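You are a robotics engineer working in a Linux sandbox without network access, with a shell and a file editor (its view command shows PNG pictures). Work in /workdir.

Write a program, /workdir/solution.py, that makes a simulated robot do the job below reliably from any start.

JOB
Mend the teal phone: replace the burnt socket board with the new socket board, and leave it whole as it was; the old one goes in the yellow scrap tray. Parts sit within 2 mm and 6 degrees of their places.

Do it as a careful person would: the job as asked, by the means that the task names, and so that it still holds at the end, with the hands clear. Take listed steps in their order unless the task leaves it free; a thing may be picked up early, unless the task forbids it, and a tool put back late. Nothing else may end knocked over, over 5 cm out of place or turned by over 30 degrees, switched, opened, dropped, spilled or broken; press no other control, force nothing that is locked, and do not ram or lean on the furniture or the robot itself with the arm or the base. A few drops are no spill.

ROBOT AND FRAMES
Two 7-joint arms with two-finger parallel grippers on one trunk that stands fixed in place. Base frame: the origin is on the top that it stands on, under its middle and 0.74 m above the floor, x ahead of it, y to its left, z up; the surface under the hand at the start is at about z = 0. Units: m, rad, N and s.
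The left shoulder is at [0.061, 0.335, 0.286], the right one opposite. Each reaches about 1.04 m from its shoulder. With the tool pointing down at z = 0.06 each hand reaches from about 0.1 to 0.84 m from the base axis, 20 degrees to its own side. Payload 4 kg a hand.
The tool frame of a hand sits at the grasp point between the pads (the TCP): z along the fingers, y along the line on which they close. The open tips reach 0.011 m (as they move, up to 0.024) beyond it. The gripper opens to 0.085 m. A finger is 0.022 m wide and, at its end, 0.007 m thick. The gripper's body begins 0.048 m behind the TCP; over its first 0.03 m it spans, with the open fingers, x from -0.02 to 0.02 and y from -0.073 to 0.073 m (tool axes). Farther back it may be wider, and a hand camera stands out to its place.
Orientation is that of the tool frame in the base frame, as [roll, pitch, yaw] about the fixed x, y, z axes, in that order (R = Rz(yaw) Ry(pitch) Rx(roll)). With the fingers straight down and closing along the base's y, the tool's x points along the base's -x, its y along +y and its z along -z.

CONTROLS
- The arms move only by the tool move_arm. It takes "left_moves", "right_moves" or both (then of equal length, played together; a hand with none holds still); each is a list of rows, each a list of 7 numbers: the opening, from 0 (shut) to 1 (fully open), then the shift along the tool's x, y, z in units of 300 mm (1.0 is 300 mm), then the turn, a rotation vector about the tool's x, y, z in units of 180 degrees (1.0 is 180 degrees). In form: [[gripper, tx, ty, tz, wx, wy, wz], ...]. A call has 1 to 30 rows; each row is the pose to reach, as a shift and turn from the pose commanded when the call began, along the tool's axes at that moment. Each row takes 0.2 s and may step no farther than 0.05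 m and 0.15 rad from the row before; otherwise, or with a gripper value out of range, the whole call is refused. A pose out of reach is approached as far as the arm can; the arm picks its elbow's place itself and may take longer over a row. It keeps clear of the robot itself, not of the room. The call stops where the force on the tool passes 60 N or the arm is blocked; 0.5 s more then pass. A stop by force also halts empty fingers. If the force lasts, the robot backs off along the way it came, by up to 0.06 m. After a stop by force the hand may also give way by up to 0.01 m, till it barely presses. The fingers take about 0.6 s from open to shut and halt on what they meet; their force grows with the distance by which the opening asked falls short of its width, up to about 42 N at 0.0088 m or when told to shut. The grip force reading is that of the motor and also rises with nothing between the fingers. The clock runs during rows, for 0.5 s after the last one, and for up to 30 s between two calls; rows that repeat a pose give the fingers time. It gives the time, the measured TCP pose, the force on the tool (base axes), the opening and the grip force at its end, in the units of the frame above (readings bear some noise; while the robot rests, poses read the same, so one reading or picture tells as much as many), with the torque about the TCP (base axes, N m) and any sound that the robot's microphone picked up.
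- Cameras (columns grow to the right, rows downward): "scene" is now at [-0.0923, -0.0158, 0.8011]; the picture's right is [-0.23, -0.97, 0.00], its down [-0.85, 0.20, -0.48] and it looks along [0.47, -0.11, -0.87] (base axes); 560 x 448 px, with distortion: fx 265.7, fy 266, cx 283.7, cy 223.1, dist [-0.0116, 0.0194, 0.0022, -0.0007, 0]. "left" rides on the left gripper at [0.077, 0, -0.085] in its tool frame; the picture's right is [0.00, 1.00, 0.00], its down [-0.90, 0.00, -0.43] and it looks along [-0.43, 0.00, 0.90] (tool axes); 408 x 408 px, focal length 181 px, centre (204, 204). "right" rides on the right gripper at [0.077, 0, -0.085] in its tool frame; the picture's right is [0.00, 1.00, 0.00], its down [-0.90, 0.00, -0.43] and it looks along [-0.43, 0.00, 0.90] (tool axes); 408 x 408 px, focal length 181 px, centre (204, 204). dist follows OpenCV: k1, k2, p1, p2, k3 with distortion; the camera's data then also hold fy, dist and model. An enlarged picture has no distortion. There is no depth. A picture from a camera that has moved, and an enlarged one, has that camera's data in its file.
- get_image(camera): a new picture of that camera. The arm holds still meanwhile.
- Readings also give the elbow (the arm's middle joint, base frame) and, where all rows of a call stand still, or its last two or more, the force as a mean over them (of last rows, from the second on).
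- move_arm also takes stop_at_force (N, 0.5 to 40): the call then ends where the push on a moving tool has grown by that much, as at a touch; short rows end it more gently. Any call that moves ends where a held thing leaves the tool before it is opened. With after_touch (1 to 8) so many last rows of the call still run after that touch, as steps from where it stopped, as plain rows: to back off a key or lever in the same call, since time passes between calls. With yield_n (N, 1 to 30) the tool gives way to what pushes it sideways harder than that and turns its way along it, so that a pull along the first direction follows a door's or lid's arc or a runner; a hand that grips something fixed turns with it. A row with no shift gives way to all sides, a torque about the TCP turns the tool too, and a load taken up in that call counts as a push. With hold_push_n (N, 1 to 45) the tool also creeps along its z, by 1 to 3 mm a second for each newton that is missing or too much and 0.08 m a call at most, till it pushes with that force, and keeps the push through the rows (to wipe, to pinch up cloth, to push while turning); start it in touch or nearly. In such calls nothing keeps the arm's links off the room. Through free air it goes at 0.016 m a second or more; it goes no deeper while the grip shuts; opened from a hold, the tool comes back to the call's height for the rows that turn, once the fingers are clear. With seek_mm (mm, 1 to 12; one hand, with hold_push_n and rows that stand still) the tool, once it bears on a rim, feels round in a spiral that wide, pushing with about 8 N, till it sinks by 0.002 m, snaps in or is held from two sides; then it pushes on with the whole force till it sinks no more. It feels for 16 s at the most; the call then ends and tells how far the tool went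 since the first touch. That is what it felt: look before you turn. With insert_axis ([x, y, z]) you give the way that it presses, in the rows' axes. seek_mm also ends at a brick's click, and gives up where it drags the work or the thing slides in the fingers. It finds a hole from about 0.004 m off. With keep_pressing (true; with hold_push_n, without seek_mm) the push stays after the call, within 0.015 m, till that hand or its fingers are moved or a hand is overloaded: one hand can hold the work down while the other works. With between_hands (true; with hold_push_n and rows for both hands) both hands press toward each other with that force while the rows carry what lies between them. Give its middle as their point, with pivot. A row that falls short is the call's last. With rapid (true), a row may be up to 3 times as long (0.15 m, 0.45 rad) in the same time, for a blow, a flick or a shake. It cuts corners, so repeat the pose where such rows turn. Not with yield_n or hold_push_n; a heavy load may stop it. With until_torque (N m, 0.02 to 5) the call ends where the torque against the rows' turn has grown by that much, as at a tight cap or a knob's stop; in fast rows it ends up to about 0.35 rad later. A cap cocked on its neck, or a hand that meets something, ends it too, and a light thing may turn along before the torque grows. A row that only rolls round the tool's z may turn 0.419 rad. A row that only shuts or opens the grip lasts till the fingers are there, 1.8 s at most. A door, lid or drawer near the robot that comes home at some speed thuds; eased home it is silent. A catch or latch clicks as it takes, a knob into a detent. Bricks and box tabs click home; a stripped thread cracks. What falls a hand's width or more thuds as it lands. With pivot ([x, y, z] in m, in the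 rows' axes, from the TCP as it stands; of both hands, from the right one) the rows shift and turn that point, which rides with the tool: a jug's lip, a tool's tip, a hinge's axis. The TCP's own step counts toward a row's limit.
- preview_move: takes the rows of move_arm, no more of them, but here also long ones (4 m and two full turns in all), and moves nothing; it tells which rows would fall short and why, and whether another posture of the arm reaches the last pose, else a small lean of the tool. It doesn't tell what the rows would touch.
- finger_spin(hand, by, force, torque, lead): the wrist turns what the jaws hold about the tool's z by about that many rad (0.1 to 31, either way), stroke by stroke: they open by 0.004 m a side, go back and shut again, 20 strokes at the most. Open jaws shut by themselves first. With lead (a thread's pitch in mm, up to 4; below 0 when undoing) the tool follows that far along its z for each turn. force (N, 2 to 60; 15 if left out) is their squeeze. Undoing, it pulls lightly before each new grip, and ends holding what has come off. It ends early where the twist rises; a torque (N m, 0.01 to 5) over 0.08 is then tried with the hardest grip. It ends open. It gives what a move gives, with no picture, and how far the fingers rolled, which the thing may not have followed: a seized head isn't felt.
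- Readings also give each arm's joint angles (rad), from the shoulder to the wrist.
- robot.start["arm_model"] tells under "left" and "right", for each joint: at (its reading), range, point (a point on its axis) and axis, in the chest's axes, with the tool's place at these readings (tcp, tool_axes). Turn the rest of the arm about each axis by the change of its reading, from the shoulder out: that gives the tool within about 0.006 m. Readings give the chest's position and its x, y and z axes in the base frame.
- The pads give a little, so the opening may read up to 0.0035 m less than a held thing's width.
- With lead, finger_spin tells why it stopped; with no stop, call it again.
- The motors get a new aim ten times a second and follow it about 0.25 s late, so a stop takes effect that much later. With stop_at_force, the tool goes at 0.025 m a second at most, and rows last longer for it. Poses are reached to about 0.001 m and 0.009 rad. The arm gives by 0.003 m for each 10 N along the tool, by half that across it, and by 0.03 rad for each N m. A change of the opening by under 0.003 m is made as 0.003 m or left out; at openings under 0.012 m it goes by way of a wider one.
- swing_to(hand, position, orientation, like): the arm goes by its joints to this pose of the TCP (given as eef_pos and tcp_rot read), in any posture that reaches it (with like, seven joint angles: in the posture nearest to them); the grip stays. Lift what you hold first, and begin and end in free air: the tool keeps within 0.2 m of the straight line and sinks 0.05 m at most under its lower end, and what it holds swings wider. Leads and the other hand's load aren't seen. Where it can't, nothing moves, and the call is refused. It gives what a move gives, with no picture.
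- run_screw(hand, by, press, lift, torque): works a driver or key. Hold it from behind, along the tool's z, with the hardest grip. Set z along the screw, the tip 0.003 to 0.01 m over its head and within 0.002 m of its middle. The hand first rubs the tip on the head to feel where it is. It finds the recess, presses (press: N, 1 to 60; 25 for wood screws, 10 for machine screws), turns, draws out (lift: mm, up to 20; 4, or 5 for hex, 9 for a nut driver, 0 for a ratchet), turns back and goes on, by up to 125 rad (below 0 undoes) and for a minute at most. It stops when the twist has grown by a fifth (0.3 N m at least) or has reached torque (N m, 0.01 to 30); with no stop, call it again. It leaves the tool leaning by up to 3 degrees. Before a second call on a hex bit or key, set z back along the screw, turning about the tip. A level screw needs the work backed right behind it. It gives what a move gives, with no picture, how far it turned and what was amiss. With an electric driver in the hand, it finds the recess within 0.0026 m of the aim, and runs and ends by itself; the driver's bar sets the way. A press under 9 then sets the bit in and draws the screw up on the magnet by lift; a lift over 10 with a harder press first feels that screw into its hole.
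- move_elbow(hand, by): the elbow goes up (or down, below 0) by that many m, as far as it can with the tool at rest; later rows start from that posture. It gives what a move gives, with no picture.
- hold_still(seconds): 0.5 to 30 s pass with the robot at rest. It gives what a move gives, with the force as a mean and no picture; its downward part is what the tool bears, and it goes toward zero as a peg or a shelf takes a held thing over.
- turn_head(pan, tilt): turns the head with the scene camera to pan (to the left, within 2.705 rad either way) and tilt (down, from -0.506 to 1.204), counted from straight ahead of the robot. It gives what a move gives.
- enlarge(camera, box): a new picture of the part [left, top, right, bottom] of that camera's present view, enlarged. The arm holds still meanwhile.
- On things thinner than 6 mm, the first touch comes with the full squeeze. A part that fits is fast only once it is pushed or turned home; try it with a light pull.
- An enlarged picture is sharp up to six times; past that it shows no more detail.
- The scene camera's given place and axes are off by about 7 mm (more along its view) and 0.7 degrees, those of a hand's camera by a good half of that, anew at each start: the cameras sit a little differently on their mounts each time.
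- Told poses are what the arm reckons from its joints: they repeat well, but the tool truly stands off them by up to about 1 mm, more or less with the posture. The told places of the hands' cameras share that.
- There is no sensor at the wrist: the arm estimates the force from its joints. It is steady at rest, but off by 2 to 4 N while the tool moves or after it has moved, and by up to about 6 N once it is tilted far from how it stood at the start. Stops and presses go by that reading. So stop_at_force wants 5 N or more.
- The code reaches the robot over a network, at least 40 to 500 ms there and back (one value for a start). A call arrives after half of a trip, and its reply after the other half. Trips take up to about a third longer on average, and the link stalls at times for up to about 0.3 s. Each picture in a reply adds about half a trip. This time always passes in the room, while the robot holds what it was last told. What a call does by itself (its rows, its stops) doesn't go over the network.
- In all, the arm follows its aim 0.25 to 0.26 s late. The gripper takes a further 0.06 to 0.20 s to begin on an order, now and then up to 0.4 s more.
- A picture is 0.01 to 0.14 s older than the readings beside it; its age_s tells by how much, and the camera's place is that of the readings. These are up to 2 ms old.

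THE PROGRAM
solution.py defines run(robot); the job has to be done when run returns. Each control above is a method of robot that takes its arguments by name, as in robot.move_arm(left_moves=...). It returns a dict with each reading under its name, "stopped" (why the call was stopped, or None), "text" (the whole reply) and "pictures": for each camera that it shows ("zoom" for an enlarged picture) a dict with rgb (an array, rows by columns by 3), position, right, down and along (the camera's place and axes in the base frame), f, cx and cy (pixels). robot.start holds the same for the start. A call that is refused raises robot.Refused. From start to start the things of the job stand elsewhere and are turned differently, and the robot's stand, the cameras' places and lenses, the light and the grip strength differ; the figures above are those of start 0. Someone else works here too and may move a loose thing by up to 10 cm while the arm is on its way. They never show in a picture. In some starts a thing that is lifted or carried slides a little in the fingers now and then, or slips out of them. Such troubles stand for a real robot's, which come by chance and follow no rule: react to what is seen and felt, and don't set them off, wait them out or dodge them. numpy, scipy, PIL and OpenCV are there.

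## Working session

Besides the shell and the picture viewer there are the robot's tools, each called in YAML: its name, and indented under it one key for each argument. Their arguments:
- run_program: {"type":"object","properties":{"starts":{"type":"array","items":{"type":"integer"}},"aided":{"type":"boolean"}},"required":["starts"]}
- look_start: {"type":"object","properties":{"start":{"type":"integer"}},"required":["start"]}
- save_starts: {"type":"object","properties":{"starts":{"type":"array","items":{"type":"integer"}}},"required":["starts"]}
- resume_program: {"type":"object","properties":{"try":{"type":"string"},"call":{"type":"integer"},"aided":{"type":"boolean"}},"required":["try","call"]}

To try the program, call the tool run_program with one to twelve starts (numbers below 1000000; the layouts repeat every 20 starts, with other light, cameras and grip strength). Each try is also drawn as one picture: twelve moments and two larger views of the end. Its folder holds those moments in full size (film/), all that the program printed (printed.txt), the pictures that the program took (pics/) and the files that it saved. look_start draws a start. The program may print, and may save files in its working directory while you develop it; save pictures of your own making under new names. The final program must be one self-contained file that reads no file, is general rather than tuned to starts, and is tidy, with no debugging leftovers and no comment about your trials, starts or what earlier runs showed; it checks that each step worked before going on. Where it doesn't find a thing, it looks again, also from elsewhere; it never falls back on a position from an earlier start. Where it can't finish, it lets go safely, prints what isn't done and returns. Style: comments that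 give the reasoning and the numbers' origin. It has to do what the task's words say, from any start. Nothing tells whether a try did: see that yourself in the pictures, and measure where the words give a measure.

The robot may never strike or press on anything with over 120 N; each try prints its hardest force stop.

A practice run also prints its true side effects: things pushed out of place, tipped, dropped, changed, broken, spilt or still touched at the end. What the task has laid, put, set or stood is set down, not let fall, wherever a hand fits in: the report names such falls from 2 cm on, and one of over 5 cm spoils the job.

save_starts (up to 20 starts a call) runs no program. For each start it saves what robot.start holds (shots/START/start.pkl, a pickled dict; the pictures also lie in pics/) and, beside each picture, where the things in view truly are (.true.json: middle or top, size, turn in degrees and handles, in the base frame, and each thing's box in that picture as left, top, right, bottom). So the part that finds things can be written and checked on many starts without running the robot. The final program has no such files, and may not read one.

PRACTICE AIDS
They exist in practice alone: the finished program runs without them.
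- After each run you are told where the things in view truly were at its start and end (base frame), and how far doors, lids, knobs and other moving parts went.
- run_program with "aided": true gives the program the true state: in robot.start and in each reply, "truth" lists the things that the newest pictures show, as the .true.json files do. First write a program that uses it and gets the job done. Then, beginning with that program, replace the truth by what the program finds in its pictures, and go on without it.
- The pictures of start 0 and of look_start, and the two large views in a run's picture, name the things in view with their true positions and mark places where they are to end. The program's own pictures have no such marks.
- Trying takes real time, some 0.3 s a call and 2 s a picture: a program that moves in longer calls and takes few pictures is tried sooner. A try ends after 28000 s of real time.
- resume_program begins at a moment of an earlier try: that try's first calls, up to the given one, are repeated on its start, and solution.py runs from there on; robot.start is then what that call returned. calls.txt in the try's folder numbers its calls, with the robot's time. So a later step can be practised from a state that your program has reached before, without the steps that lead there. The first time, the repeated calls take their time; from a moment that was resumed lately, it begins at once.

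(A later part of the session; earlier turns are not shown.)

run_program:
  starts: [40,41,42,43,44,45,46,47,48,49]

```text
start 40: the program ran to its end; ended at 216 s after 160 calls; force stops 0; side effects: none; picture: runs/037_start40/film.png
truly, at the start (base frame, m): new socket board middle [0.163, 0.103, 0.015], turned -63.0 degrees; teal phone back middle [0.274, -0.04, 0.031], turned -90.0 degrees; yellow scrap tray top [0.305, -0.197, 0.004], turned -84.0 degrees; leaflet middle [0.512, -0.064, 0.133], turned -78.0 degrees; pencil middle [0.599, 0.236, 0.089], turned -9.0 degrees; pen middle [0.613, 0.208, 0.075], turned 49.0 degrees; pen middle [0.639, 0.204, 0.075], turned 111.0 degrees; blue metal sleeve middle [0.381, 0.285, 0.043], turned -90.0 degrees; pencil middle [0.662, 0.225, 0.089], turned 170.0 degrees; marker pen middle [0.627, 0.247, 0.072], turned 37.0 degrees; purple round cell middle [0.304, 0.241, 0.037], turned -90.0 degrees; pot of pens middle [0.63, 0.231, 0.049], turned -70.0 degrees; purple round cell middle [0.304, 0.273, 0.037], turned -90.0 degrees; purple round cell middle [0.304, 0.305, 0.037], turned -90.0 degrees; yellow scrap tray middle [0.305, -0.197, 0.011], turned -84.0 degrees; orange dust cap middle [0.234, 0.22, 0.005], turned -90.0 degrees
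truly, at the end (base frame, m): teal phone back middle [0.274, -0.04, 0.031], turned -90.0 degrees; burnt socket board middle [0.304, -0.194, 0.006], turned -84.0 degrees; yellow scrap tray top [0.305, -0.197, 0.004], turned -84.0 degrees; yellow scrap tray middle [0.305, -0.197, 0.011], turned -84.0 degrees; leaflet middle [0.512, -0.064, 0.133], turned -78.0 degrees; small parts board middle [0.163, 0.103, 0.007], turned -63.0 degrees; orange dust cap middle [0.234, 0.22, 0.005], turned -90.0 degrees; purple round cell middle [0.304, 0.241, 0.037], turned -90.0 degrees; purple round cell middle [0.304, 0.369, 0.037], turned -90.0 degrees; purple round cell middle [0.304, 0.337, 0.037], turned -90.0 degrees; orange dust cap middle [0.179, 0.22, 0.005], turned -90.0 degrees; blue metal sleeve middle [0.381, 0.285, 0.043], turned -90.0 degrees; purple round cell middle [0.304, 0.305, 0.037], turned -90.0 degrees; purple round cell middle [0.304, 0.273, 0.037], turned -90.0 degrees; leaflet middle [0.548, 0.5, 0.133], turned -90.0 degrees; black cell holder middle [0.304, 0.305, 0.008], turned -90.0 degrees
The phone is mended.

start 41: the program ran to its end; ended at 180 s after 160 calls; force stops 0; side effects: none; picture: runs/037_start41/film.png
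truly, at the start (base frame, m): new socket board middle [0.223, 0.094, 0.015], turned -119.0 degrees; teal phone back middle [0.274, -0.04, 0.031], turned -90.0 degrees; yellow scrap tray top [0.153, -0.177, 0.004], turned -110.0 degrees; pencil middle [0.599, 0.236, 0.089], turned -9.0 degrees; pen middle [0.613, 0.208, 0.075], turned 49.0 degrees; pen middle [0.639, 0.204, 0.075], turned 111.0 degrees; leaflet middle [0.488, -0.149, 0.133], turned -87.0 degrees; blue metal sleeve middle [0.381, 0.285, 0.043], turned -90.0 degrees; pencil middle [0.662, 0.225, 0.089], turned 170.0 degrees; marker pen middle [0.627, 0.247, 0.072], turned 37.0 degrees; purple round cell middle [0.304, 0.241, 0.037], turned -90.0 degrees; purple round cell middle [0.304, 0.273, 0.037], turned -90.0 degrees; pot of pens middle [0.63, 0.231, 0.049], turned -70.0 degrees; purple round cell middle [0.304, 0.305, 0.037], turned -90.0 degrees; purple round cell middle [0.304, 0.337, 0.037], turned -90.0 degrees; small parts board middle [0.223, 0.094, 0.007], turned -119.0 degrees
truly, at the end (base frame, m): new socket board middle [0.223, -0.04, 0.03], turned -91.0 degrees; teal phone back middle [0.274, -0.04, 0.031], turned -90.0 degrees; burnt socket board middle [0.155, -0.18, 0.006], turned -29.0 degrees; yellow scrap tray top [0.153, -0.177, 0.004], turned -110.0 degrees; small parts board middle [0.223, 0.094, 0.007], turned -119.0 degrees; yellow scrap tray middle [0.153, -0.177, 0.011], turned -110.0 degrees; leaflet middle [0.488, -0.149, 0.133], turned -87.0 degrees; orange dust cap middle [0.234, 0.22, 0.005], turned -90.0 degrees; purple round cell middle [0.304, 0.241, 0.037], turned -90.0 degrees; purple round cell middle [0.304, 0.369, 0.037], turned -90.0 degrees; purple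 round cell middle [0.304, 0.337, 0.037], turned -90.0 degrees; orange dust cap middle [0.179, 0.22, 0.005], turned -90.0 degrees; blue metal sleeve middle [0.381, 0.285, 0.043], turned -90.0 degrees; purple round cell middle [0.304, 0.305, 0.037], turned -90.0 degrees; purple round cell middle [0.304, 0.273, 0.037], turned -90.0 degrees; leaflet middle [0.548, 0.5, 0.133], turned -90.0 degrees
The phone is mended.

start 42: the program ran to its end; ended at 248 s after 192 calls; force stops 0; side effects: none; picture: runs/037_start42/film.png
truly, at the start (base frame, m): new socket board middle [0.192, -0.1, 0.015], turned -119.0 degrees; teal phone back middle [0.324, -0.14, 0.031], turned -90.0 degrees; yellow scrap tray top [0.36, -0.313, 0.004], turned -73.0 degrees; leaflet middle [0.588, -0.251, 0.133], turned -96.0 degrees; pencil middle [0.649, 0.136, 0.089], turned -9.0 degrees; pen middle [0.663, 0.108, 0.075], turned 49.0 degrees; purple round cell middle [0.354, 0.141, 0.037], turned -90.0 degrees; pen middle [0.689, 0.104, 0.075], turned 111.0 degrees; blue metal sleeve middle [0.431, 0.185, 0.043], turned -90.0 degrees; purple round cell middle [0.354, 0.173, 0.037], turned -90.0 degrees; pencil middle [0.712, 0.125, 0.089], turned 170.0 degrees; marker pen middle [0.677, 0.147, 0.072], turned 37.0 degrees; yellow scrap tray middle [0.36, -0.313, 0.011], turned -73.0 degrees; orange dust cap middle [0.284, 0.12, 0.005], turned -90.0 degrees; purple round cell middle [0.354, 0.205, 0.037], turned -90.0 degrees; pot of pens middle [0.68, 0.131, 0.049], turned -70.0 degrees
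truly, at the end (base frame, m): new socket board middle [0.273, -0.14, 0.03], turned -90.0 degrees; teal phone back middle [0.324, -0.14, 0.031], turned -90.0 degrees; burnt socket board middle [0.363, -0.317, 0.006], turned -74.0 degrees; yellow scrap tray top [0.36, -0.313, 0.004], turned -73.0 degrees; small parts board middle [0.192, -0.1, 0.007], turned -119.0 degrees; yellow scrap tray middle [0.36, -0.313, 0.011], turned -73.0 degrees; leaflet middle [0.588, -0.251, 0.133], turned -96.0 degrees; orange dust cap middle [0.284, 0.12, 0.005], turned -90.0 degrees; purple round cell middle [0.354, 0.141, 0.037], turned -90.0 degrees; orange dust cap middle [0.229, 0.12, 0.005], turned -90.0 degrees; purple round cell middle [0.354, 0.269, 0.037], turned -90.0 degrees; steel assembly stand middle [0.314, 0.4, 0.009], turned -90.0 degrees; purple round cell middle [0.354, 0.173, 0.037], turned -90.0 degrees; purple round cell middle [0.354, 0.237, 0.037], turned -90.0 degrees; leaflet middle [0.598, 0.4, 0.133], turned -90.0 degrees; blue metal sleeve middle [0.431, 0.185, 0.043], turned -90.0 degrees
Trying again: the phone back isn't to be made out in the fingers.
The phone is mended.

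start 43: the program ran to its end; ended at 479 s after 350 calls; force stops 0; side effects: none; picture: runs/037_start43/film.png
truly, at the start (base frame, m): new socket board middle [0.317, 0.138, 0.015], turned -75.0 degrees; teal phone back middle [0.274, -0.04, 0.031], turned -90.0 degrees; yellow scrap tray top [0.149, -0.161, 0.004], turned -60.0 degrees; leaflet middle [0.549, -0.149, 0.133], turned -92.0 degrees; pencil middle [0.599, 0.236, 0.089], turned -9.0 degrees; pen middle [0.613, 0.208, 0.075], turned 49.0 degrees; blue metal sleeve middle [0.381, 0.285, 0.043], turned -90.0 degrees; pen middle [0.639, 0.204, 0.075], turned 111.0 degrees; purple round cell middle [0.304, 0.241, 0.037], turned -90.0 degrees; pencil middle [0.662, 0.225, 0.089], turned 170.0 degrees; marker pen middle [0.627, 0.247, 0.072], turned 37.0 degrees; pen middle [0.649, 0.252, 0.075], turned -132.0 degrees; purple round cell middle [0.304, 0.273, 0.037], turned -90.0 degrees; small parts board middle [0.317, 0.138, 0.007], turned -75.0 degrees; purple round cell middle [0.304, 0.305, 0.037], turned -90.0 degrees; pot of pens middle [0.63, 0.231, 0.049], turned -70.0 degrees
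truly, at the end (base frame, m): new socket board middle [0.223, -0.04, 0.03], turned -90.0 degrees; loudspeaker module middle [0.126, 0.028, 0.003], turned -90.0 degrees; teal phone back middle [0.306, -0.16, 0.004], turned -90.0 degrees; burnt socket board middle [0.151, -0.165, 0.006], turned -28.0 degrees; yellow scrap tray top [0.149, -0.161, 0.004], turned -60.0 degrees; yellow scrap tray middle [0.149, -0.161, 0.011], turned -60.0 degrees; orange dust cap middle [0.179, 0.22, 0.005], turned -90.0 degrees; orange dust cap middle [0.234, 0.22, 0.005], turned -90.0 degrees; small parts board middle [0.317, 0.138, 0.007], turned -75.0 degrees; purple round cell middle [0.304, 0.241, 0.037], turned -90.0 degrees; purple round cell middle [0.304, 0.369, 0.037], turned -90.0 degrees; purple round cell middle [0.304, 0.337, 0.037], turned -90.0 degrees; blue metal sleeve middle [0.381, 0.285, 0.043], turned -90.0 degrees; purple round cell middle [0.304, 0.305, 0.037], turned -90.0 degrees; purple round cell middle [0.304, 0.273, 0.037], turned -90.0 degrees; leaflet middle [0.548, 0.5, 0.133], turned -90.0 degrees
Trying again: the loudspeaker isn't to be made out in the fingers.
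Trying again: the loudspeaker isn't to be made out in the fingers.
Trying again: the loudspeaker isn't to be made out in the fingers.
Trying again: the loudspeaker isn't to be made out in the fingers.
Trying again: the loudspeaker isn't to be made out in the fingers.
Trying again: the loudspeaker isn't to be made out in the fingers.
Trying again: the loudspeaker isn't to be made out in the fingers.
Trying again: the loudspeaker isn't to be made out in the fingers.
Trying again: the loudspeaker isn't to be made out in the fingers.
Trying again: the loudspeaker isn't to be made out in the fingers.
Stopped: the loudspeaker couldn't be brought to its place. Not done: snap the loudspeaker in; snap the back on.

start 44: the program ran to its end; ended at 320 s after 223 calls; force stops 0; side effects: none; picture: runs/037_start44/film.png
truly, at the start (base frame, m): new socket board middle [0.128, 0.075, 0.015], turned -122.0 degrees; teal phone back middle [0.274, -0.04, 0.031], turned -90.0 degrees; yellow scrap tray top [0.214, -0.232, 0.004], turned -99.0 degrees; purple round cell middle [0.304, 0.241, 0.037], turned -90.0 degrees; leaflet middle [0.528, -0.096, 0.133], turned -81.0 degrees; blue metal sleeve middle [0.381, 0.285, 0.043], turned -90.0 degrees; purple round cell middle [0.304, 0.273, 0.037], turned -90.0 degrees; pencil middle [0.599, 0.236, 0.089], turned -9.0 degrees; pen middle [0.613, 0.208, 0.075], turned 49.0 degrees; purple round cell middle [0.304, 0.305, 0.037], turned -90.0 degrees; orange dust cap middle [0.234, 0.22, 0.005], turned -90.0 degrees; pen middle [0.639, 0.204, 0.075], turned 111.0 degrees; purple round cell middle [0.304, 0.337, 0.037], turned -90.0 degrees; black cell holder middle [0.304, 0.305, 0.008], turned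 -90.0 degrees; pencil middle [0.662, 0.225, 0.089], turned 170.0 degrees; marker pen middle [0.627, 0.247, 0.072], turned 37.0 degrees
truly, at the end (base frame, m): new socket board middle [0.223, -0.04, 0.03], turned -90.0 degrees; teal phone back middle [0.274, -0.04, 0.031], turned -90.0 degrees; burnt socket board middle [0.21, -0.246, 0.006], turned -57.0 degrees; yellow scrap tray top [0.214, -0.232, 0.004], turned -99.0 degrees; small parts board middle [0.128, 0.075, 0.007], turned -122.0 degrees; yellow scrap tray middle [0.214, -0.232, 0.011], turned -99.0 degrees; leaflet middle [0.528, -0.096, 0.133], turned -81.0 degrees; orange dust cap middle [0.234, 0.22, 0.005], turned -90.0 degrees; purple round cell middle [0.304, 0.241, 0.037], turned -90.0 degrees; purple round cell middle [0.304, 0.369, 0.037], turned -90.0 degrees; purple round cell middle [0.304, 0.337, 0.037], turned -90.0 degrees; orange dust cap middle [0.179, 0.22, 0.005], turned -90.0 degrees; blue metal sleeve middle [0.381, 0.285, 0.043], turned -90.0 degrees; purple round cell middle [0.304, 0.305, 0.037], turned -90.0 degrees; purple round cell middle [0.304, 0.273, 0.037], turned -90.0 degrees; leaflet middle [0.548, 0.5, 0.133], turned -90.0 degrees
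Trying again: the burnt board slipped out of the fingers.
Trying again: the fingers missed the phone back.
Trying again: the phone back slipped out of the fingers.
The phone is mended.

start 45: the program ran to its end; ended at 196 s after 160 calls; force stops 0; side effects: none; picture: runs/037_start45/film.png
truly, at the start (base frame, m): new socket board middle [0.178, 0.097, 0.015], turned -105.0 degrees; teal phone back middle [0.274, -0.04, 0.031], turned -90.0 degrees; yellow scrap tray top [0.287, -0.18, 0.004], turned -65.0 degrees; pencil middle [0.599, 0.236, 0.089], turned -9.0 degrees; pen middle [0.613, 0.208, 0.075], turned 49.0 degrees; leaflet middle [0.485, -0.099, 0.133], turned -92.0 degrees; pen middle [0.639, 0.204, 0.075], turned 111.0 degrees; pencil middle [0.662, 0.225, 0.089], turned 170.0 degrees; blue metal sleeve middle [0.381, 0.285, 0.043], turned -90.0 degrees; marker pen middle [0.627, 0.247, 0.072], turned 37.0 degrees; purple round cell middle [0.304, 0.241, 0.037], turned -90.0 degrees; pot of pens middle [0.63, 0.231, 0.049], turned -70.0 degrees; purple round cell middle [0.304, 0.273, 0.037], turned -90.0 degrees; purple round cell middle [0.304, 0.305, 0.037], turned -90.0 degrees; purple round cell middle [0.304, 0.337, 0.037], turned -90.0 degrees; yellow scrap tray middle [0.287, -0.18, 0.011], turned -65.0 degrees
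truly, at the end (base frame, m): teal phone back middle [0.274, -0.04, 0.031], turned -90.0 degrees; burnt socket board middle [0.29, -0.175, 0.006], turned -66.0 degrees; yellow scrap tray top [0.287, -0.18, 0.004], turned -65.0 degrees; yellow scrap tray middle [0.287, -0.18, 0.011], turned -65.0 degrees; leaflet middle [0.485, -0.099, 0.133], turned -92.0 degrees; small parts board middle [0.178, 0.097, 0.007], turned -105.0 degrees; orange dust cap middle [0.234, 0.22, 0.005], turned -90.0 degrees; purple round cell middle [0.304, 0.241, 0.037], turned -90.0 degrees; purple round cell middle [0.304, 0.369, 0.037], turned -90.0 degrees; purple round cell middle [0.304, 0.337, 0.037], turned -90.0 degrees; orange dust cap middle [0.179, 0.22, 0.005], turned -90.0 degrees; blue metal sleeve middle [0.381, 0.285, 0.043], turned -90.0 degrees; purple round cell middle [0.304, 0.305, 0.037], turned -90.0 degrees; purple round cell middle [0.304, 0.273, 0.037], turned -90.0 degrees; leaflet middle [0.548, 0.5, 0.133], turned -90.0 degrees; black cell holder middle [0.304, 0.305, 0.008], turned -90.0 degrees
The phone is mended.

start 46: the program ran to its end; ended at 240 s after 162 calls; force stops 0; side effects: none; picture: runs/037_start46/film.png
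truly, at the start (base frame, m): new socket board middle [0.164, 0.06, 0.015], turned -80.0 degrees; teal phone back middle [0.274, -0.04, 0.031], turned -90.0 degrees; yellow scrap tray top [0.292, -0.238, 0.004], turned -83.0 degrees; leaflet middle [0.554, -0.165, 0.133], turned -89.0 degrees; yellow scrap tray middle [0.292, -0.238, 0.011], turned -83.0 degrees; purple round cell middle [0.304, 0.241, 0.037], turned -90.0 degrees; blue metal sleeve middle [0.381, 0.285, 0.043], turned -90.0 degrees; purple round cell middle [0.304, 0.273, 0.037], turned -90.0 degrees; pencil middle [0.599, 0.236, 0.089], turned -9.0 degrees; pen middle [0.613, 0.208, 0.075], turned 49.0 degrees; purple round cell middle [0.304, 0.305, 0.037], turned -90.0 degrees; orange dust cap middle [0.234, 0.22, 0.005], turned -90.0 degrees; small parts board middle [0.164, 0.06, 0.007], turned -80.0 degrees; pen middle [0.639, 0.204, 0.075], turned 111.0 degrees; purple round cell middle [0.304, 0.337, 0.037], turned -90.0 degrees; black cell holder middle [0.304, 0.305, 0.008], turned -90.0 degrees
truly, at the end (base frame, m): new socket board middle [0.223, -0.04, 0.03], turned -90.0 degrees; teal phone back middle [0.274, -0.04, 0.031], turned -90.0 degrees; burnt socket board middle [0.283, -0.24, 0.006], turned -67.0 degrees; yellow scrap tray top [0.292, -0.238, 0.004], turned -83.0 degrees; small parts board middle [0.164, 0.06, 0.007], turned -80.0 degrees; yellow scrap tray middle [0.292, -0.238, 0.011], turned -83.0 degrees; leaflet middle [0.554, -0.165, 0.133], turned -89.0 degrees; orange dust cap middle [0.234, 0.22, 0.005], turned -90.0 degrees; purple round cell middle [0.304, 0.241, 0.037], turned -90.0 degrees; purple round cell middle [0.304, 0.369, 0.037], turned -90.0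 degrees; purple round cell middle [0.304, 0.337, 0.037], turned -90.0 degrees; orange dust cap middle [0.179, 0.22, 0.005], turned -90.0 degrees; blue metal sleeve middle [0.381, 0.285, 0.043], turned -90.0 degrees; purple round cell middle [0.304, 0.305, 0.037], turned -90.0 degrees; purple round cell middle [0.304, 0.273, 0.037], turned -90.0 degrees; leaflet middle [0.548, 0.5, 0.133], turned -90.0 degrees
The phone is mended.

start 47: the program ran to its end; ended at 205 s after 161 calls; force stops 0; side effects: none; picture: runs/037_start47/film.png
truly, at the start (base frame, m): new socket board middle [0.199, 0.118, 0.015], turned -113.0 degrees; teal phone back middle [0.274, -0.04, 0.031], turned -90.0 degrees; yellow scrap tray top [0.18, -0.216, 0.004], turned -68.0 degrees; pencil middle [0.599, 0.236, 0.089], turned -9.0 degrees; pen middle [0.613, 0.208, 0.075], turned 49.0 degrees; leaflet middle [0.483, -0.144, 0.133], turned -99.0 degrees; pen middle [0.639, 0.204, 0.075], turned 111.0 degrees; blue metal sleeve middle [0.381, 0.285, 0.043], turned -90.0 degrees; pencil middle [0.662, 0.225, 0.089], turned 170.0 degrees; marker pen middle [0.627, 0.247, 0.072], turned 37.0 degrees; purple round cell middle [0.304, 0.241, 0.037], turned -90.0 degrees; pen middle [0.649, 0.252, 0.075], turned -132.0 degrees; purple round cell middle [0.304, 0.273, 0.037], turned -90.0 degrees; pot of pens middle [0.63, 0.231, 0.049], turned -70.0 degrees; purple round cell middle [0.304, 0.305, 0.037], turned -90.0 degrees; yellow scrap tray middle [0.18, -0.216, 0.011], turned -68.0 degrees
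truly, at the end (base frame, m): new socket board middle [0.223, -0.04, 0.03], turned -90.0 degrees; teal phone back middle [0.274, -0.04, 0.031], turned -90.0 degrees; burnt socket board middle [0.177, -0.22, 0.006], turned -46.0 degrees; yellow scrap tray top [0.18, -0.216, 0.004], turned -68.0 degrees; leaflet middle [0.483, -0.144, 0.133], turned -99.0 degrees; small parts board middle [0.199, 0.118, 0.007], turned -113.0 degrees; yellow scrap tray middle [0.18, -0.216, 0.011], turned -68.0 degrees; orange dust cap middle [0.234, 0.22, 0.005], turned -90.0 degrees; purple round cell middle [0.304, 0.241, 0.037], turned -90.0 degrees; purple round cell middle [0.304, 0.369, 0.037], turned -90.0 degrees; purple round cell middle [0.304, 0.337, 0.037], turned -90.0 degrees; orange dust cap middle [0.179, 0.22, 0.005], turned -90.0 degrees; blue metal sleeve middle [0.381, 0.285, 0.043], turned -90.0 degrees; purple round cell middle [0.304, 0.305, 0.037], turned -90.0 degrees; purple round cell middle [0.304, 0.273, 0.037], turned -90.0 degrees; leaflet middle [0.548, 0.5, 0.133], turned -90.0 degrees
The phone is mended.

start 48: the program ran to its end; ended at 258 s after 194 calls; force stops 0; side effects: none; picture: runs/037_start48/film.png
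truly, at the start (base frame, m): new socket board middle [0.28, 0.093, 0.015], turned -83.0 degrees; teal phone back middle [0.324, -0.09, 0.031], turned -90.0 degrees; yellow scrap tray top [0.147, -0.094, 0.004], turned -107.0 degrees; blue metal sleeve middle [0.431, 0.235, 0.043], turned -90.0 degrees; purple round cell middle [0.354, 0.191, 0.037], turned -90.0 degrees; pencil middle [0.649, 0.186, 0.089], turned -9.0 degrees; purple round cell middle [0.354, 0.223, 0.037], turned -90.0 degrees; pen middle [0.663, 0.158, 0.075], turned 49.0 degrees; purple round cell middle [0.354, 0.255, 0.037], turned -90.0 degrees; pen middle [0.689, 0.154, 0.075], turned 111.0 degrees; purple round cell middle [0.354, 0.287, 0.037], turned -90.0 degrees; small parts board middle [0.28, 0.093, 0.007], turned -83.0 degrees; marker pen middle [0.677, 0.197, 0.072], turned 37.0 degrees; black cell holder middle [0.354, 0.255, 0.008], turned -90.0 degrees; orange dust cap middle [0.284, 0.17, 0.005], turned -90.0 degrees; leaflet middle [0.566, -0.181, 0.133], turned -89.0 degrees
truly, at the end (base frame, m): new socket board middle [0.273, -0.09, 0.03], turned -90.0 degrees; teal phone back middle [0.324, -0.09, 0.031], turned -90.0 degrees; burnt socket board middle [0.149, -0.094, 0.006], turned -106.0 degrees; yellow scrap tray top [0.147, -0.094, 0.004], turned -107.0 degrees; yellow scrap tray middle [0.147, -0.094, 0.011], turned -107.0 degrees; small parts board middle [0.28, 0.093, 0.007], turned -83.0 degrees; leaflet middle [0.566, -0.181, 0.133], turned -89.0 degrees; orange dust cap middle [0.284, 0.17, 0.005], turned -90.0 degrees; purple round cell middle [0.354, 0.191, 0.037], turned -90.0 degrees; purple round cell middle [0.354, 0.319, 0.037], turned -90.0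 degrees; orange dust cap middle [0.229, 0.17, 0.005], turned -90.0 degrees; purple round cell middle [0.354, 0.287, 0.037], turned -90.0 degrees; purple round cell middle [0.354, 0.223, 0.037], turned -90.0 degrees; purple round cell middle [0.354, 0.255, 0.037], turned -90.0 degrees; steel assembly stand middle [0.314, 0.45, 0.009], turned -90.0 degrees; blue metal sleeve middle [0.431, 0.235, 0.043], turned -90.0 degrees
Trying again: the fingers missed the loudspeaker.
The phone is mended.

start 49: the program ran to its end; ended at 203 s after 159 calls; force stops 0; side effects: none; picture: runs/037_start49/film.png
truly, at the start (base frame, m): new socket board middle [0.218, 0.126, 0.015], turned -80.0 degrees; teal phone back middle [0.274, -0.04, 0.031], turned -90.0 degrees; yellow scrap tray top [0.22, -0.21, 0.004], turned -112.0 degrees; leaflet middle [0.511, -0.141, 0.133], turned -85.0 degrees; pencil middle [0.599, 0.236, 0.089], turned -9.0 degrees; pen middle [0.613, 0.208, 0.075], turned 49.0 degrees; pen middle [0.639, 0.204, 0.075], turned 111.0 degrees; blue metal sleeve middle [0.381, 0.285, 0.043], turned -90.0 degrees; pencil middle [0.662, 0.225, 0.089], turned 170.0 degrees; marker pen middle [0.627, 0.247, 0.072], turned 37.0 degrees; purple round cell middle [0.304, 0.241, 0.037], turned -90.0 degrees; pen middle [0.649, 0.252, 0.075], turned -132.0 degrees; purple round cell middle [0.304, 0.273, 0.037], turned -90.0 degrees; pot of pens middle [0.63, 0.231, 0.049], turned -70.0 degrees; purple round cell middle [0.304, 0.305, 0.037], turned -90.0 degrees; purple round cell middle [0.304, 0.337, 0.037], turned -90.0 degrees
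truly, at the end (base frame, m): new socket board middle [0.223, -0.04, 0.03], turned -91.0 degrees; teal phone back middle [0.274, -0.04, 0.031], turned -90.0 degrees; burnt socket board middle [0.216, -0.215, 0.006], turned -54.0 degrees; yellow scrap tray top [0.22, -0.21, 0.004], turned -112.0 degrees; small parts board middle [0.218, 0.126, 0.007], turned -80.0 degrees; yellow scrap tray middle [0.22, -0.21, 0.011], turned -112.0 degrees; leaflet middle [0.511, -0.141, 0.133], turned -85.0 degrees; orange dust cap middle [0.234, 0.22, 0.005], turned -90.0 degrees; purple round cell middle [0.304, 0.241, 0.037], turned -90.0 degrees; purple round cell middle [0.304, 0.369, 0.037], turned -90.0 degrees; purple round cell middle [0.304, 0.337, 0.037], turned -90.0 degrees; orange dust cap middle [0.179, 0.22, 0.005], turned -90.0 degrees; blue metal sleeve middle [0.381, 0.285, 0.043], turned -90.0 degrees; purple round cell middle [0.304, 0.305, 0.037], turned -90.0 degrees; purple round cell middle [0.304, 0.273, 0.037], turned -90.0 degrees; leaflet middle [0.548, 0.5, 0.133], turned -90.0 degrees
The phone is mended.
```

```bash
cd /workdir; cat dev/sol.py dev/hook.py > solution.py; ls runs/037_start43/pics | head -60; cat runs/037_start43/calls.txt | sed -n 95,150p | cut -c1-120
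```

```text
000_left.json
000_left.png
000_right.json
000_right.png
000_scene.json
000_scene.png
009_right.json
009_right.png
011_right.json
011_right.png
012_zoom.json
012_zoom.png
013_zoom.json
013_zoom.png
020_zoom.json
020_zoom.png
022_zoom.json
022_zoom.png
024_zoom.json
024_zoom.png
028_zoom.json
028_zoom.png
030_zoom.json
030_zoom.png
037_zoom.json
037_zoom.png
049_zoom.json
049_zoom.png
051_zoom.json
051_zoom.png
058_zoom.json
058_zoom.png
069_zoom.json
069_zoom.png
072_zoom.json
072_zoom.png
079_zoom.json
079_zoom.png
084_right.json
084_right.png
092_zoom.json
092_zoom.png
095_zoom.json
095_zoom.png
102_zoom.json
102_zoom.png
108_zoom.json
108_zoom.png
117_zoom.json
117_zoom.png
119_zoom.json
119_zoom.png
121_zoom.json
121_zoom.png
125_zoom.json
125_zoom.png
129_zoom.json
129_zoom.png
136_zoom.json
136_zoom.png
95 122.8 s move_arm
96 123.7 s move_arm
97 123.9 s enlarge
98 125.1 s move_arm
99 125.3 s enlarge
100 126.5 s move_arm
101 126.8 s enlarge
102 134.5 s move_arm
103 134.9 s enlarge
104 143.4 s move_arm
105 145.9 s move_arm
106 146.1 s enlarge
107 147.1 s move_arm
108 149.6 s move_arm
109 150.7 s move_arm
110 152.0 s move_arm
111 153.1 s move_arm
112 153.3 s enlarge
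113 155.0 s move_arm
114 156.9 s move_arm
115 158.3 s move_arm
116 158.5 s enlarge
117 159.6 s move_arm
118 162.2 s move_arm
119 163.3 s move_arm
120 164.6 s move_arm
121 165.7 s move_arm
122 168.0 s move_arm
123 169.6 s move_arm
124 170.5 s move_arm
125 172.7 s move_arm
126 174.7 s move_arm
127 176.1 s move_arm
128 177.2 s move_arm
129 179.1 s move_arm
130 180.0 s move_arm
131 180.2 s enlarge
132 181.2 s move_arm
133 183.7 s move_arm
134 184.8 s move_arm
135 186.1 s move_arm
136 187.3 s move_arm
137 187.5 s enlarge
138 188.8 s move_arm
139 190.6 s move_arm
140 192.1 s move_arm
141 192.3 s enlarge
142 193.3 s move_arm
143 195.9 s move_arm
144 197.0 s move_arm
145 198.3 s move_arm
146 199.4 s move_arm
147 201.7 s move_arm
148 203.4 s move_arm
149 204.3 s move_arm
150 206.6 s move_arm
```

run_program:
  starts: [43,42]
  aided: true

```text
start 43: the program ran to its end; ended at 268 s after 202 calls; force stops 0; side effects: none; picture: runs/038_start43/film.png
truly, at the start (base frame, m): new socket board middle [0.317, 0.138, 0.015], turned -75.0 degrees; teal phone back middle [0.274, -0.04, 0.031], turned -90.0 degrees; yellow scrap tray top [0.149, -0.161, 0.004], turned -60.0 degrees; leaflet middle [0.549, -0.149, 0.133], turned -92.0 degrees; pencil middle [0.599, 0.236, 0.089], turned -9.0 degrees; pen middle [0.613, 0.208, 0.075], turned 49.0 degrees; blue metal sleeve middle [0.381, 0.285, 0.043], turned -90.0 degrees; pen middle [0.639, 0.204, 0.075], turned 111.0 degrees; purple round cell middle [0.304, 0.241, 0.037], turned -90.0 degrees; pencil middle [0.662, 0.225, 0.089], turned 170.0 degrees; marker pen middle [0.627, 0.247, 0.072], turned 37.0 degrees; pen middle [0.649, 0.252, 0.075], turned -132.0 degrees; purple round cell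 middle [0.304, 0.273, 0.037], turned -90.0 degrees; small parts board middle [0.317, 0.138, 0.007], turned -75.0 degrees; purple round cell middle [0.304, 0.305, 0.037], turned -90.0 degrees; pot of pens middle [0.63, 0.231, 0.049], turned -70.0 degrees
truly, at the end (base frame, m): new socket board middle [0.223, -0.04, 0.03], turned -90.0 degrees; teal phone back middle [0.274, -0.04, 0.031], turned -90.0 degrees; burnt socket board middle [0.151, -0.164, 0.006], turned -28.0 degrees; yellow scrap tray top [0.149, -0.161, 0.004], turned -60.0 degrees; yellow scrap tray middle [0.149, -0.161, 0.011], turned -60.0 degrees; small parts board middle [0.318, 0.135, 0.007], turned -75.0 degrees; leaflet middle [0.549, -0.149, 0.133], turned -92.0 degrees; orange dust cap middle [0.234, 0.22, 0.005], turned -90.0 degrees; purple round cell middle [0.304, 0.241, 0.037], turned -90.0 degrees; purple round cell middle [0.304, 0.369, 0.037], turned -90.0 degrees; purple round cell middle [0.304, 0.337, 0.037], turned -90.0 degrees; orange dust cap middle [0.179, 0.22, 0.005], turned -90.0 degrees; blue metal sleeve middle [0.381, 0.285, 0.043], turned -90.0 degrees; purple round cell middle [0.304, 0.305, 0.037], turned -90.0 degrees; purple round cell middle [0.304, 0.273, 0.037], turned -90.0 degrees; leaflet middle [0.548, 0.5, 0.133], turned -90.0 degrees
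Trying again: the new board slipped out of the fingers.
Trying again: the fingers missed the new board.
Trying again: the fingers missed the new board.
The phone is mended.

start 42: the program ran to its end; ended at 192 s after 162 calls; force stops 0; side effects: none; picture: runs/038_start42/film.png
truly, at the start (base frame, m): new socket board middle [0.192, -0.1, 0.015], turned -119.0 degrees; teal phone back middle [0.324, -0.14, 0.031], turned -90.0 degrees; yellow scrap tray top [0.36, -0.313, 0.004], turned -73.0 degrees; leaflet middle [0.588, -0.251, 0.133], turned -96.0 degrees; pencil middle [0.649, 0.136, 0.089], turned -9.0 degrees; pen middle [0.663, 0.108, 0.075], turned 49.0 degrees; purple round cell middle [0.354, 0.141, 0.037], turned -90.0 degrees; pen middle [0.689, 0.104, 0.075], turned 111.0 degrees; blue metal sleeve middle [0.431, 0.185, 0.043], turned -90.0 degrees; purple round cell middle [0.354, 0.173, 0.037], turned -90.0 degrees; pencil middle [0.712, 0.125, 0.089], turned 170.0 degrees; marker pen middle [0.677, 0.147, 0.072], turned 37.0 degrees; yellow scrap tray middle [0.36, -0.313, 0.011], turned -73.0 degrees; orange dust cap middle [0.284, 0.12, 0.005], turned -90.0 degrees; purple round cell middle [0.354, 0.205, 0.037], turned -90.0 degrees; pot of pens middle [0.68, 0.131, 0.049], turned -70.0 degrees
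truly, at the end (base frame, m): new socket board middle [0.273, -0.14, 0.03], turned -90.0 degrees; teal phone back middle [0.324, -0.14, 0.031], turned -90.0 degrees; burnt socket board middle [0.362, -0.318, 0.006], turned -74.0 degrees; yellow scrap tray top [0.36, -0.313, 0.004], turned -73.0 degrees; small parts board middle [0.192, -0.1, 0.007], turned -119.0 degrees; yellow scrap tray middle [0.36, -0.313, 0.011], turned -73.0 degrees; leaflet middle [0.588, -0.251, 0.133], turned -96.0 degrees; orange dust cap middle [0.284, 0.12, 0.005], turned -90.0 degrees; purple round cell middle [0.354, 0.141, 0.037], turned -90.0 degrees; orange dust cap middle [0.229, 0.12, 0.005], turned -90.0 degrees; purple round cell middle [0.354, 0.269, 0.037], turned -90.0 degrees; steel assembly stand middle [0.314, 0.4, 0.009], turned -90.0 degrees; purple round cell middle [0.354, 0.173, 0.037], turned -90.0 degrees; purple round cell middle [0.354, 0.237, 0.037], turned -90.0 degrees; leaflet middle [0.598, 0.4, 0.133], turned -90.0 degrees; purple round cell middle [0.354, 0.205, 0.037], turned -90.0 degrees
The phone is mended.
```

```bash
cd /workdir; ls runs/037_start43/pics/*.png | sed 's/.*\///' | tr '\n' ' '; cat runs/037_start43/pics/136_zoom.json; python - <<'E'
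import cv2,numpy as np,glob
fs=sorted(glob.glob('runs/037_start43/pics/*.png'))
fs=[f for f in fs if 116<int(f.split('/')[-1][:3])<200][:12]
ims=[]
for f in fs:
    im=cv2.resize(cv2.imread(f),(380,380),interpolation=cv2.INTER_AREA); cv2.putText(im,f.split('/')[-1],(4,14),0,0.5,(0,255,255),1); ims.append(im)
while len(ims)%4: ims.append(np.zeros_like(ims[0]))
cv2.imwrite('/tmp/a.png',np.vstack([np.hstack(ims[i:i+4]) for i in range(0,len(ims),4)]))
E
```

```text
000_left.png 000_right.png 000_scene.png 009_right.png 011_right.png 012_zoom.png 013_zoom.png 020_zoom.png 022_zoom.png 024_zoom.png 028_zoom.png 030_zoom.png 037_zoom.png 049_zoom.png 051_zoom.png 058_zoom.png 069_zoom.png 072_zoom.png 079_zoom.png 084_right.png 092_zoom.png 095_zoom.png 102_zoom.png 108_zoom.png 117_zoom.png 119_zoom.png 121_zoom.png 125_zoom.png 129_zoom.png 136_zoom.png 140_zoom.png 157_zoom.png 164_zoom.png 168_zoom.png 184_zoom.png 191_zoom.png 195_zoom.png 212_zoom.png 218_zoom.png 223_zoom.png 239_zoom.png 246_zoom.png 250_zoom.png 265_zoom.png 272_zoom.png 276_zoom.png 291_zoom.png 298_zoom.png 302_zoom.png 317_zoom.png 323_zoom.png 327_zoom.png 343_zoom.png 350_zoom.png 354_zoom.png 369_zoom.png 375_zoom.png 379_zoom.png {"position": [0.0509, 0.0277, 0.1087], "right": [-0.0087, 1.0, 0.001], "down": [0.9024, 0.0074, 0.4308], "along": [0.4308, 0.0047, -0.9024], "f": 596.3, "cx": 184.3, "cy": 108.6, "age_s": 0.116}
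```

View /tmp/a.png

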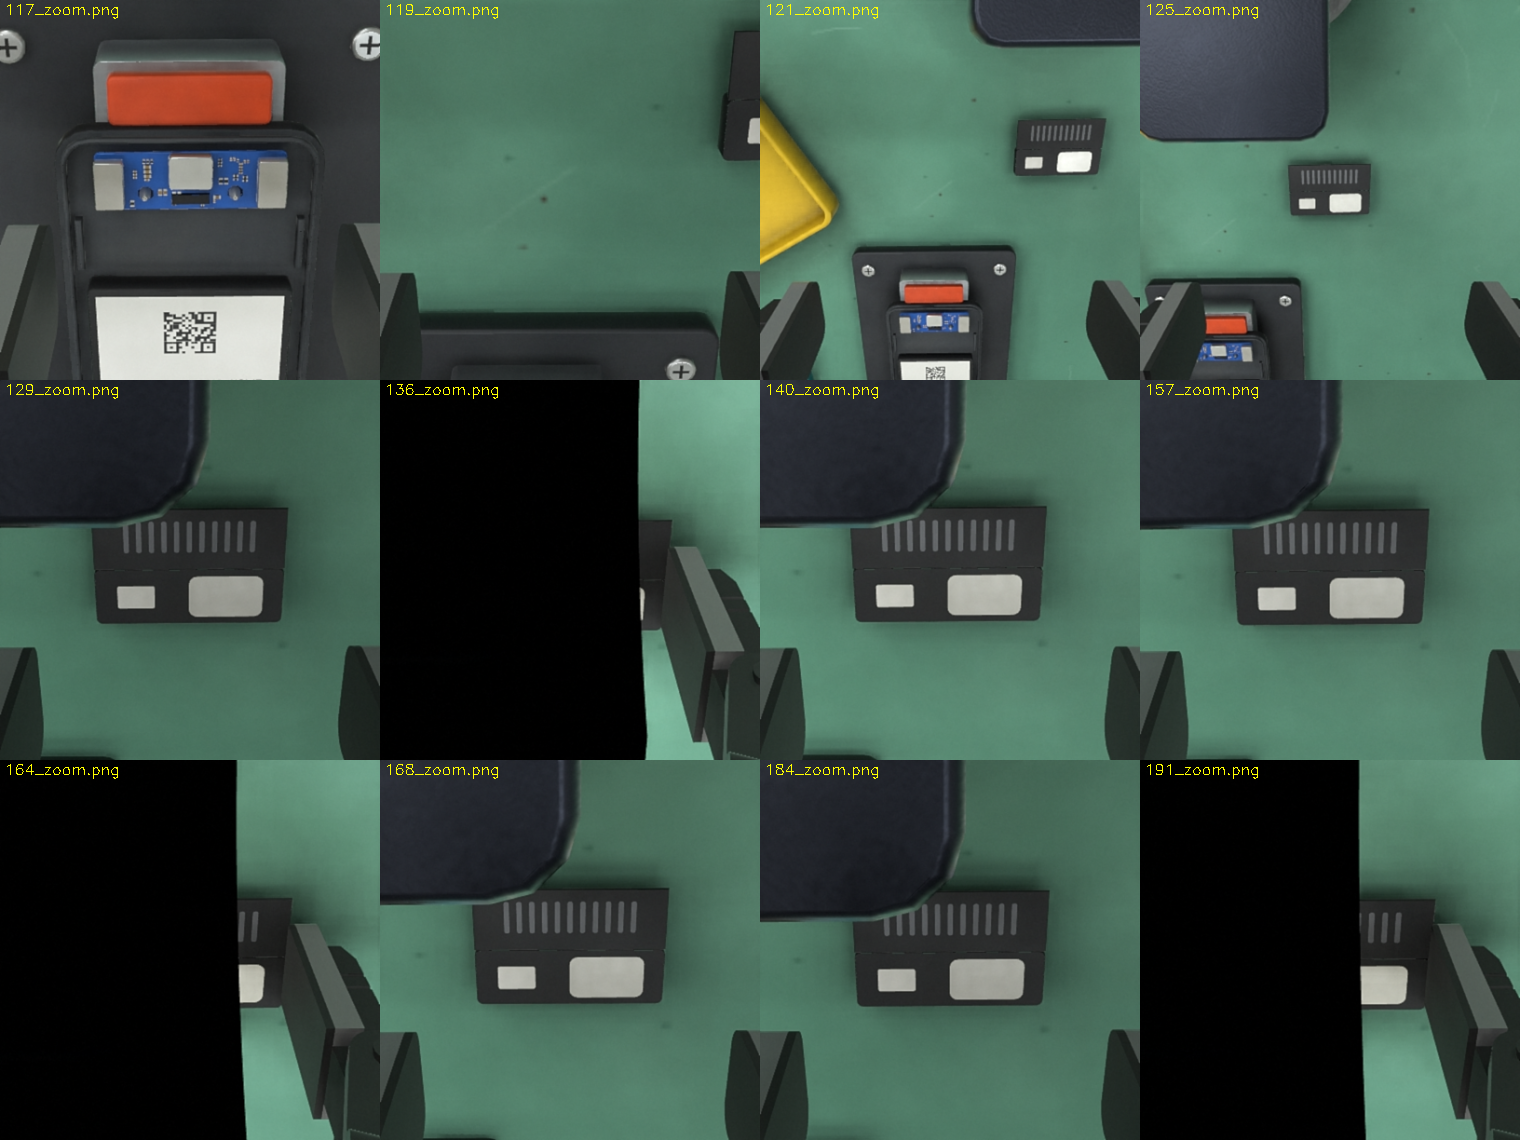

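View /workdir/runs/037_start43/film.png

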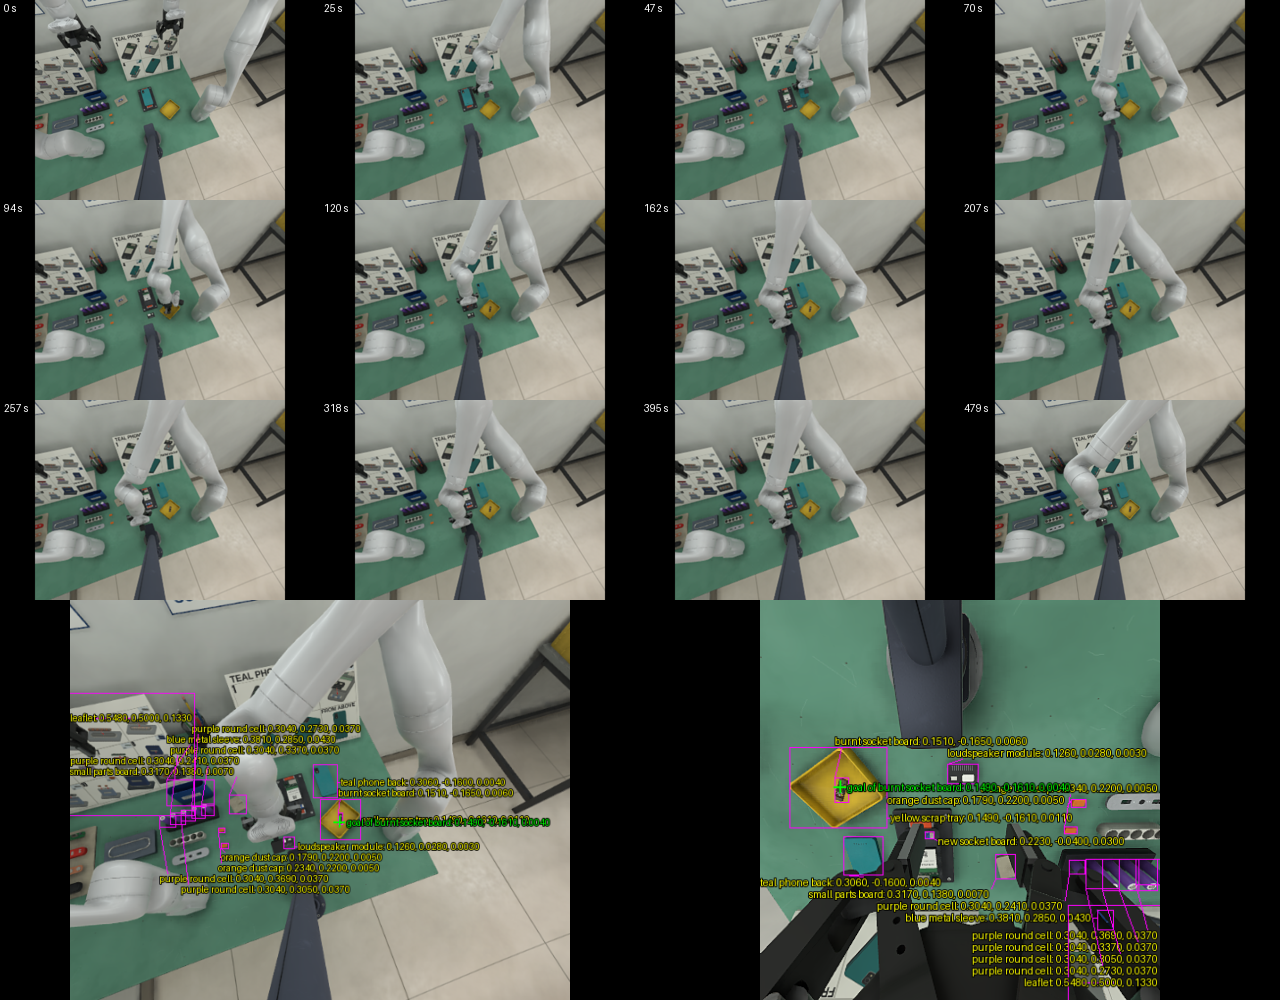

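```bash
cd /workdir; for n in 011_right 121_zoom 125_zoom 129_zoom 136_zoom 164_zoom 191_zoom 168_zoom; do echo $n $(cat runs/037_start43/pics/$n.json); done; python - <<'E'
import cv2,numpy as np
ims=[cv2.resize(cv2.imread(f'runs/037_start43/pics/{n}.png'),(640,640),interpolation=cv2.INTER_CUBIC) for n in ('011_right','125_zoom')]
cv2.imwrite('/tmp/a.png',np.hstack(ims))
E
```

```text
011_right {"position": [0.2123, -0.0598, 0.3546], "right": [0.0019, 1.0, 0.0052], "down": [0.9015, -0.004, 0.4329], "along": [0.433, 0.0038, -0.9014], "f": 181.2, "cx": 204.0, "cy": 204.0, "age_s": 0.125}
121_zoom {"position": [0.0716, -0.0298, 0.2046], "right": [0.0033, 1.0, 0.0005], "down": [0.904, -0.0033, 0.4276], "along": [0.4276, -0.0009, -0.904], "f": 415.4, "cx": 197.1, "cy": 231.5, "age_s": 0.124}
125_zoom {"position": [0.0489, 0.0293, 0.2055], "right": [0.0024, 1.0, -0.0007], "down": [0.9038, -0.0019, 0.428], "along": [0.428, -0.0017, -0.9038], "f": 410.8, "cx": 197.2, "cy": 233.5, "age_s": 0.123}
129_zoom {"position": [0.0491, 0.0274, 0.1601], "right": [-0.0067, 1.0, -0.001], "down": [0.9039, 0.0065, 0.4278], "along": [0.4278, 0.002, -0.9039], "f": 786.6, "cx": 182.3, "cy": 186.6, "age_s": 0.124}
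136_zoom {"position": [0.0509, 0.0277, 0.1087], "right": [-0.0087, 1.0, 0.001], "down": [0.9024, 0.0074, 0.4308], "along": [0.4308, 0.0047, -0.9024], "f": 596.3, "cx": 184.3, "cy": 108.6, "age_s": 0.116}
164_zoom {"position": [0.0497, 0.0285, 0.1079], "right": [0.0002, 1.0, -0.0017], "down": [0.899, 0.0005, 0.438], "along": [0.438, -0.0016, -0.899], "f": 596.3, "cx": 184.3, "cy": 105.3, "age_s": 0.103}
191_zoom {"position": [0.05, 0.0293, 0.1085], "right": [-0.0002, 1.0, -0.0048], "down": [0.9033, 0.0022, 0.429], "along": [0.4291, -0.0041, -0.9033], "f": 596.3, "cx": 187.5, "cy": 105.3, "age_s": 0.119}
168_zoom {"position": [0.0497, 0.0287, 0.16], "right": [0.0001, 1.0, -0.0036], "down": [0.9034, 0.0014, 0.4288], "along": [0.4288, -0.0033, -0.9034], "f": 786.6, "cx": 186.6, "cy": 191.0, "age_s": 0.123}
```

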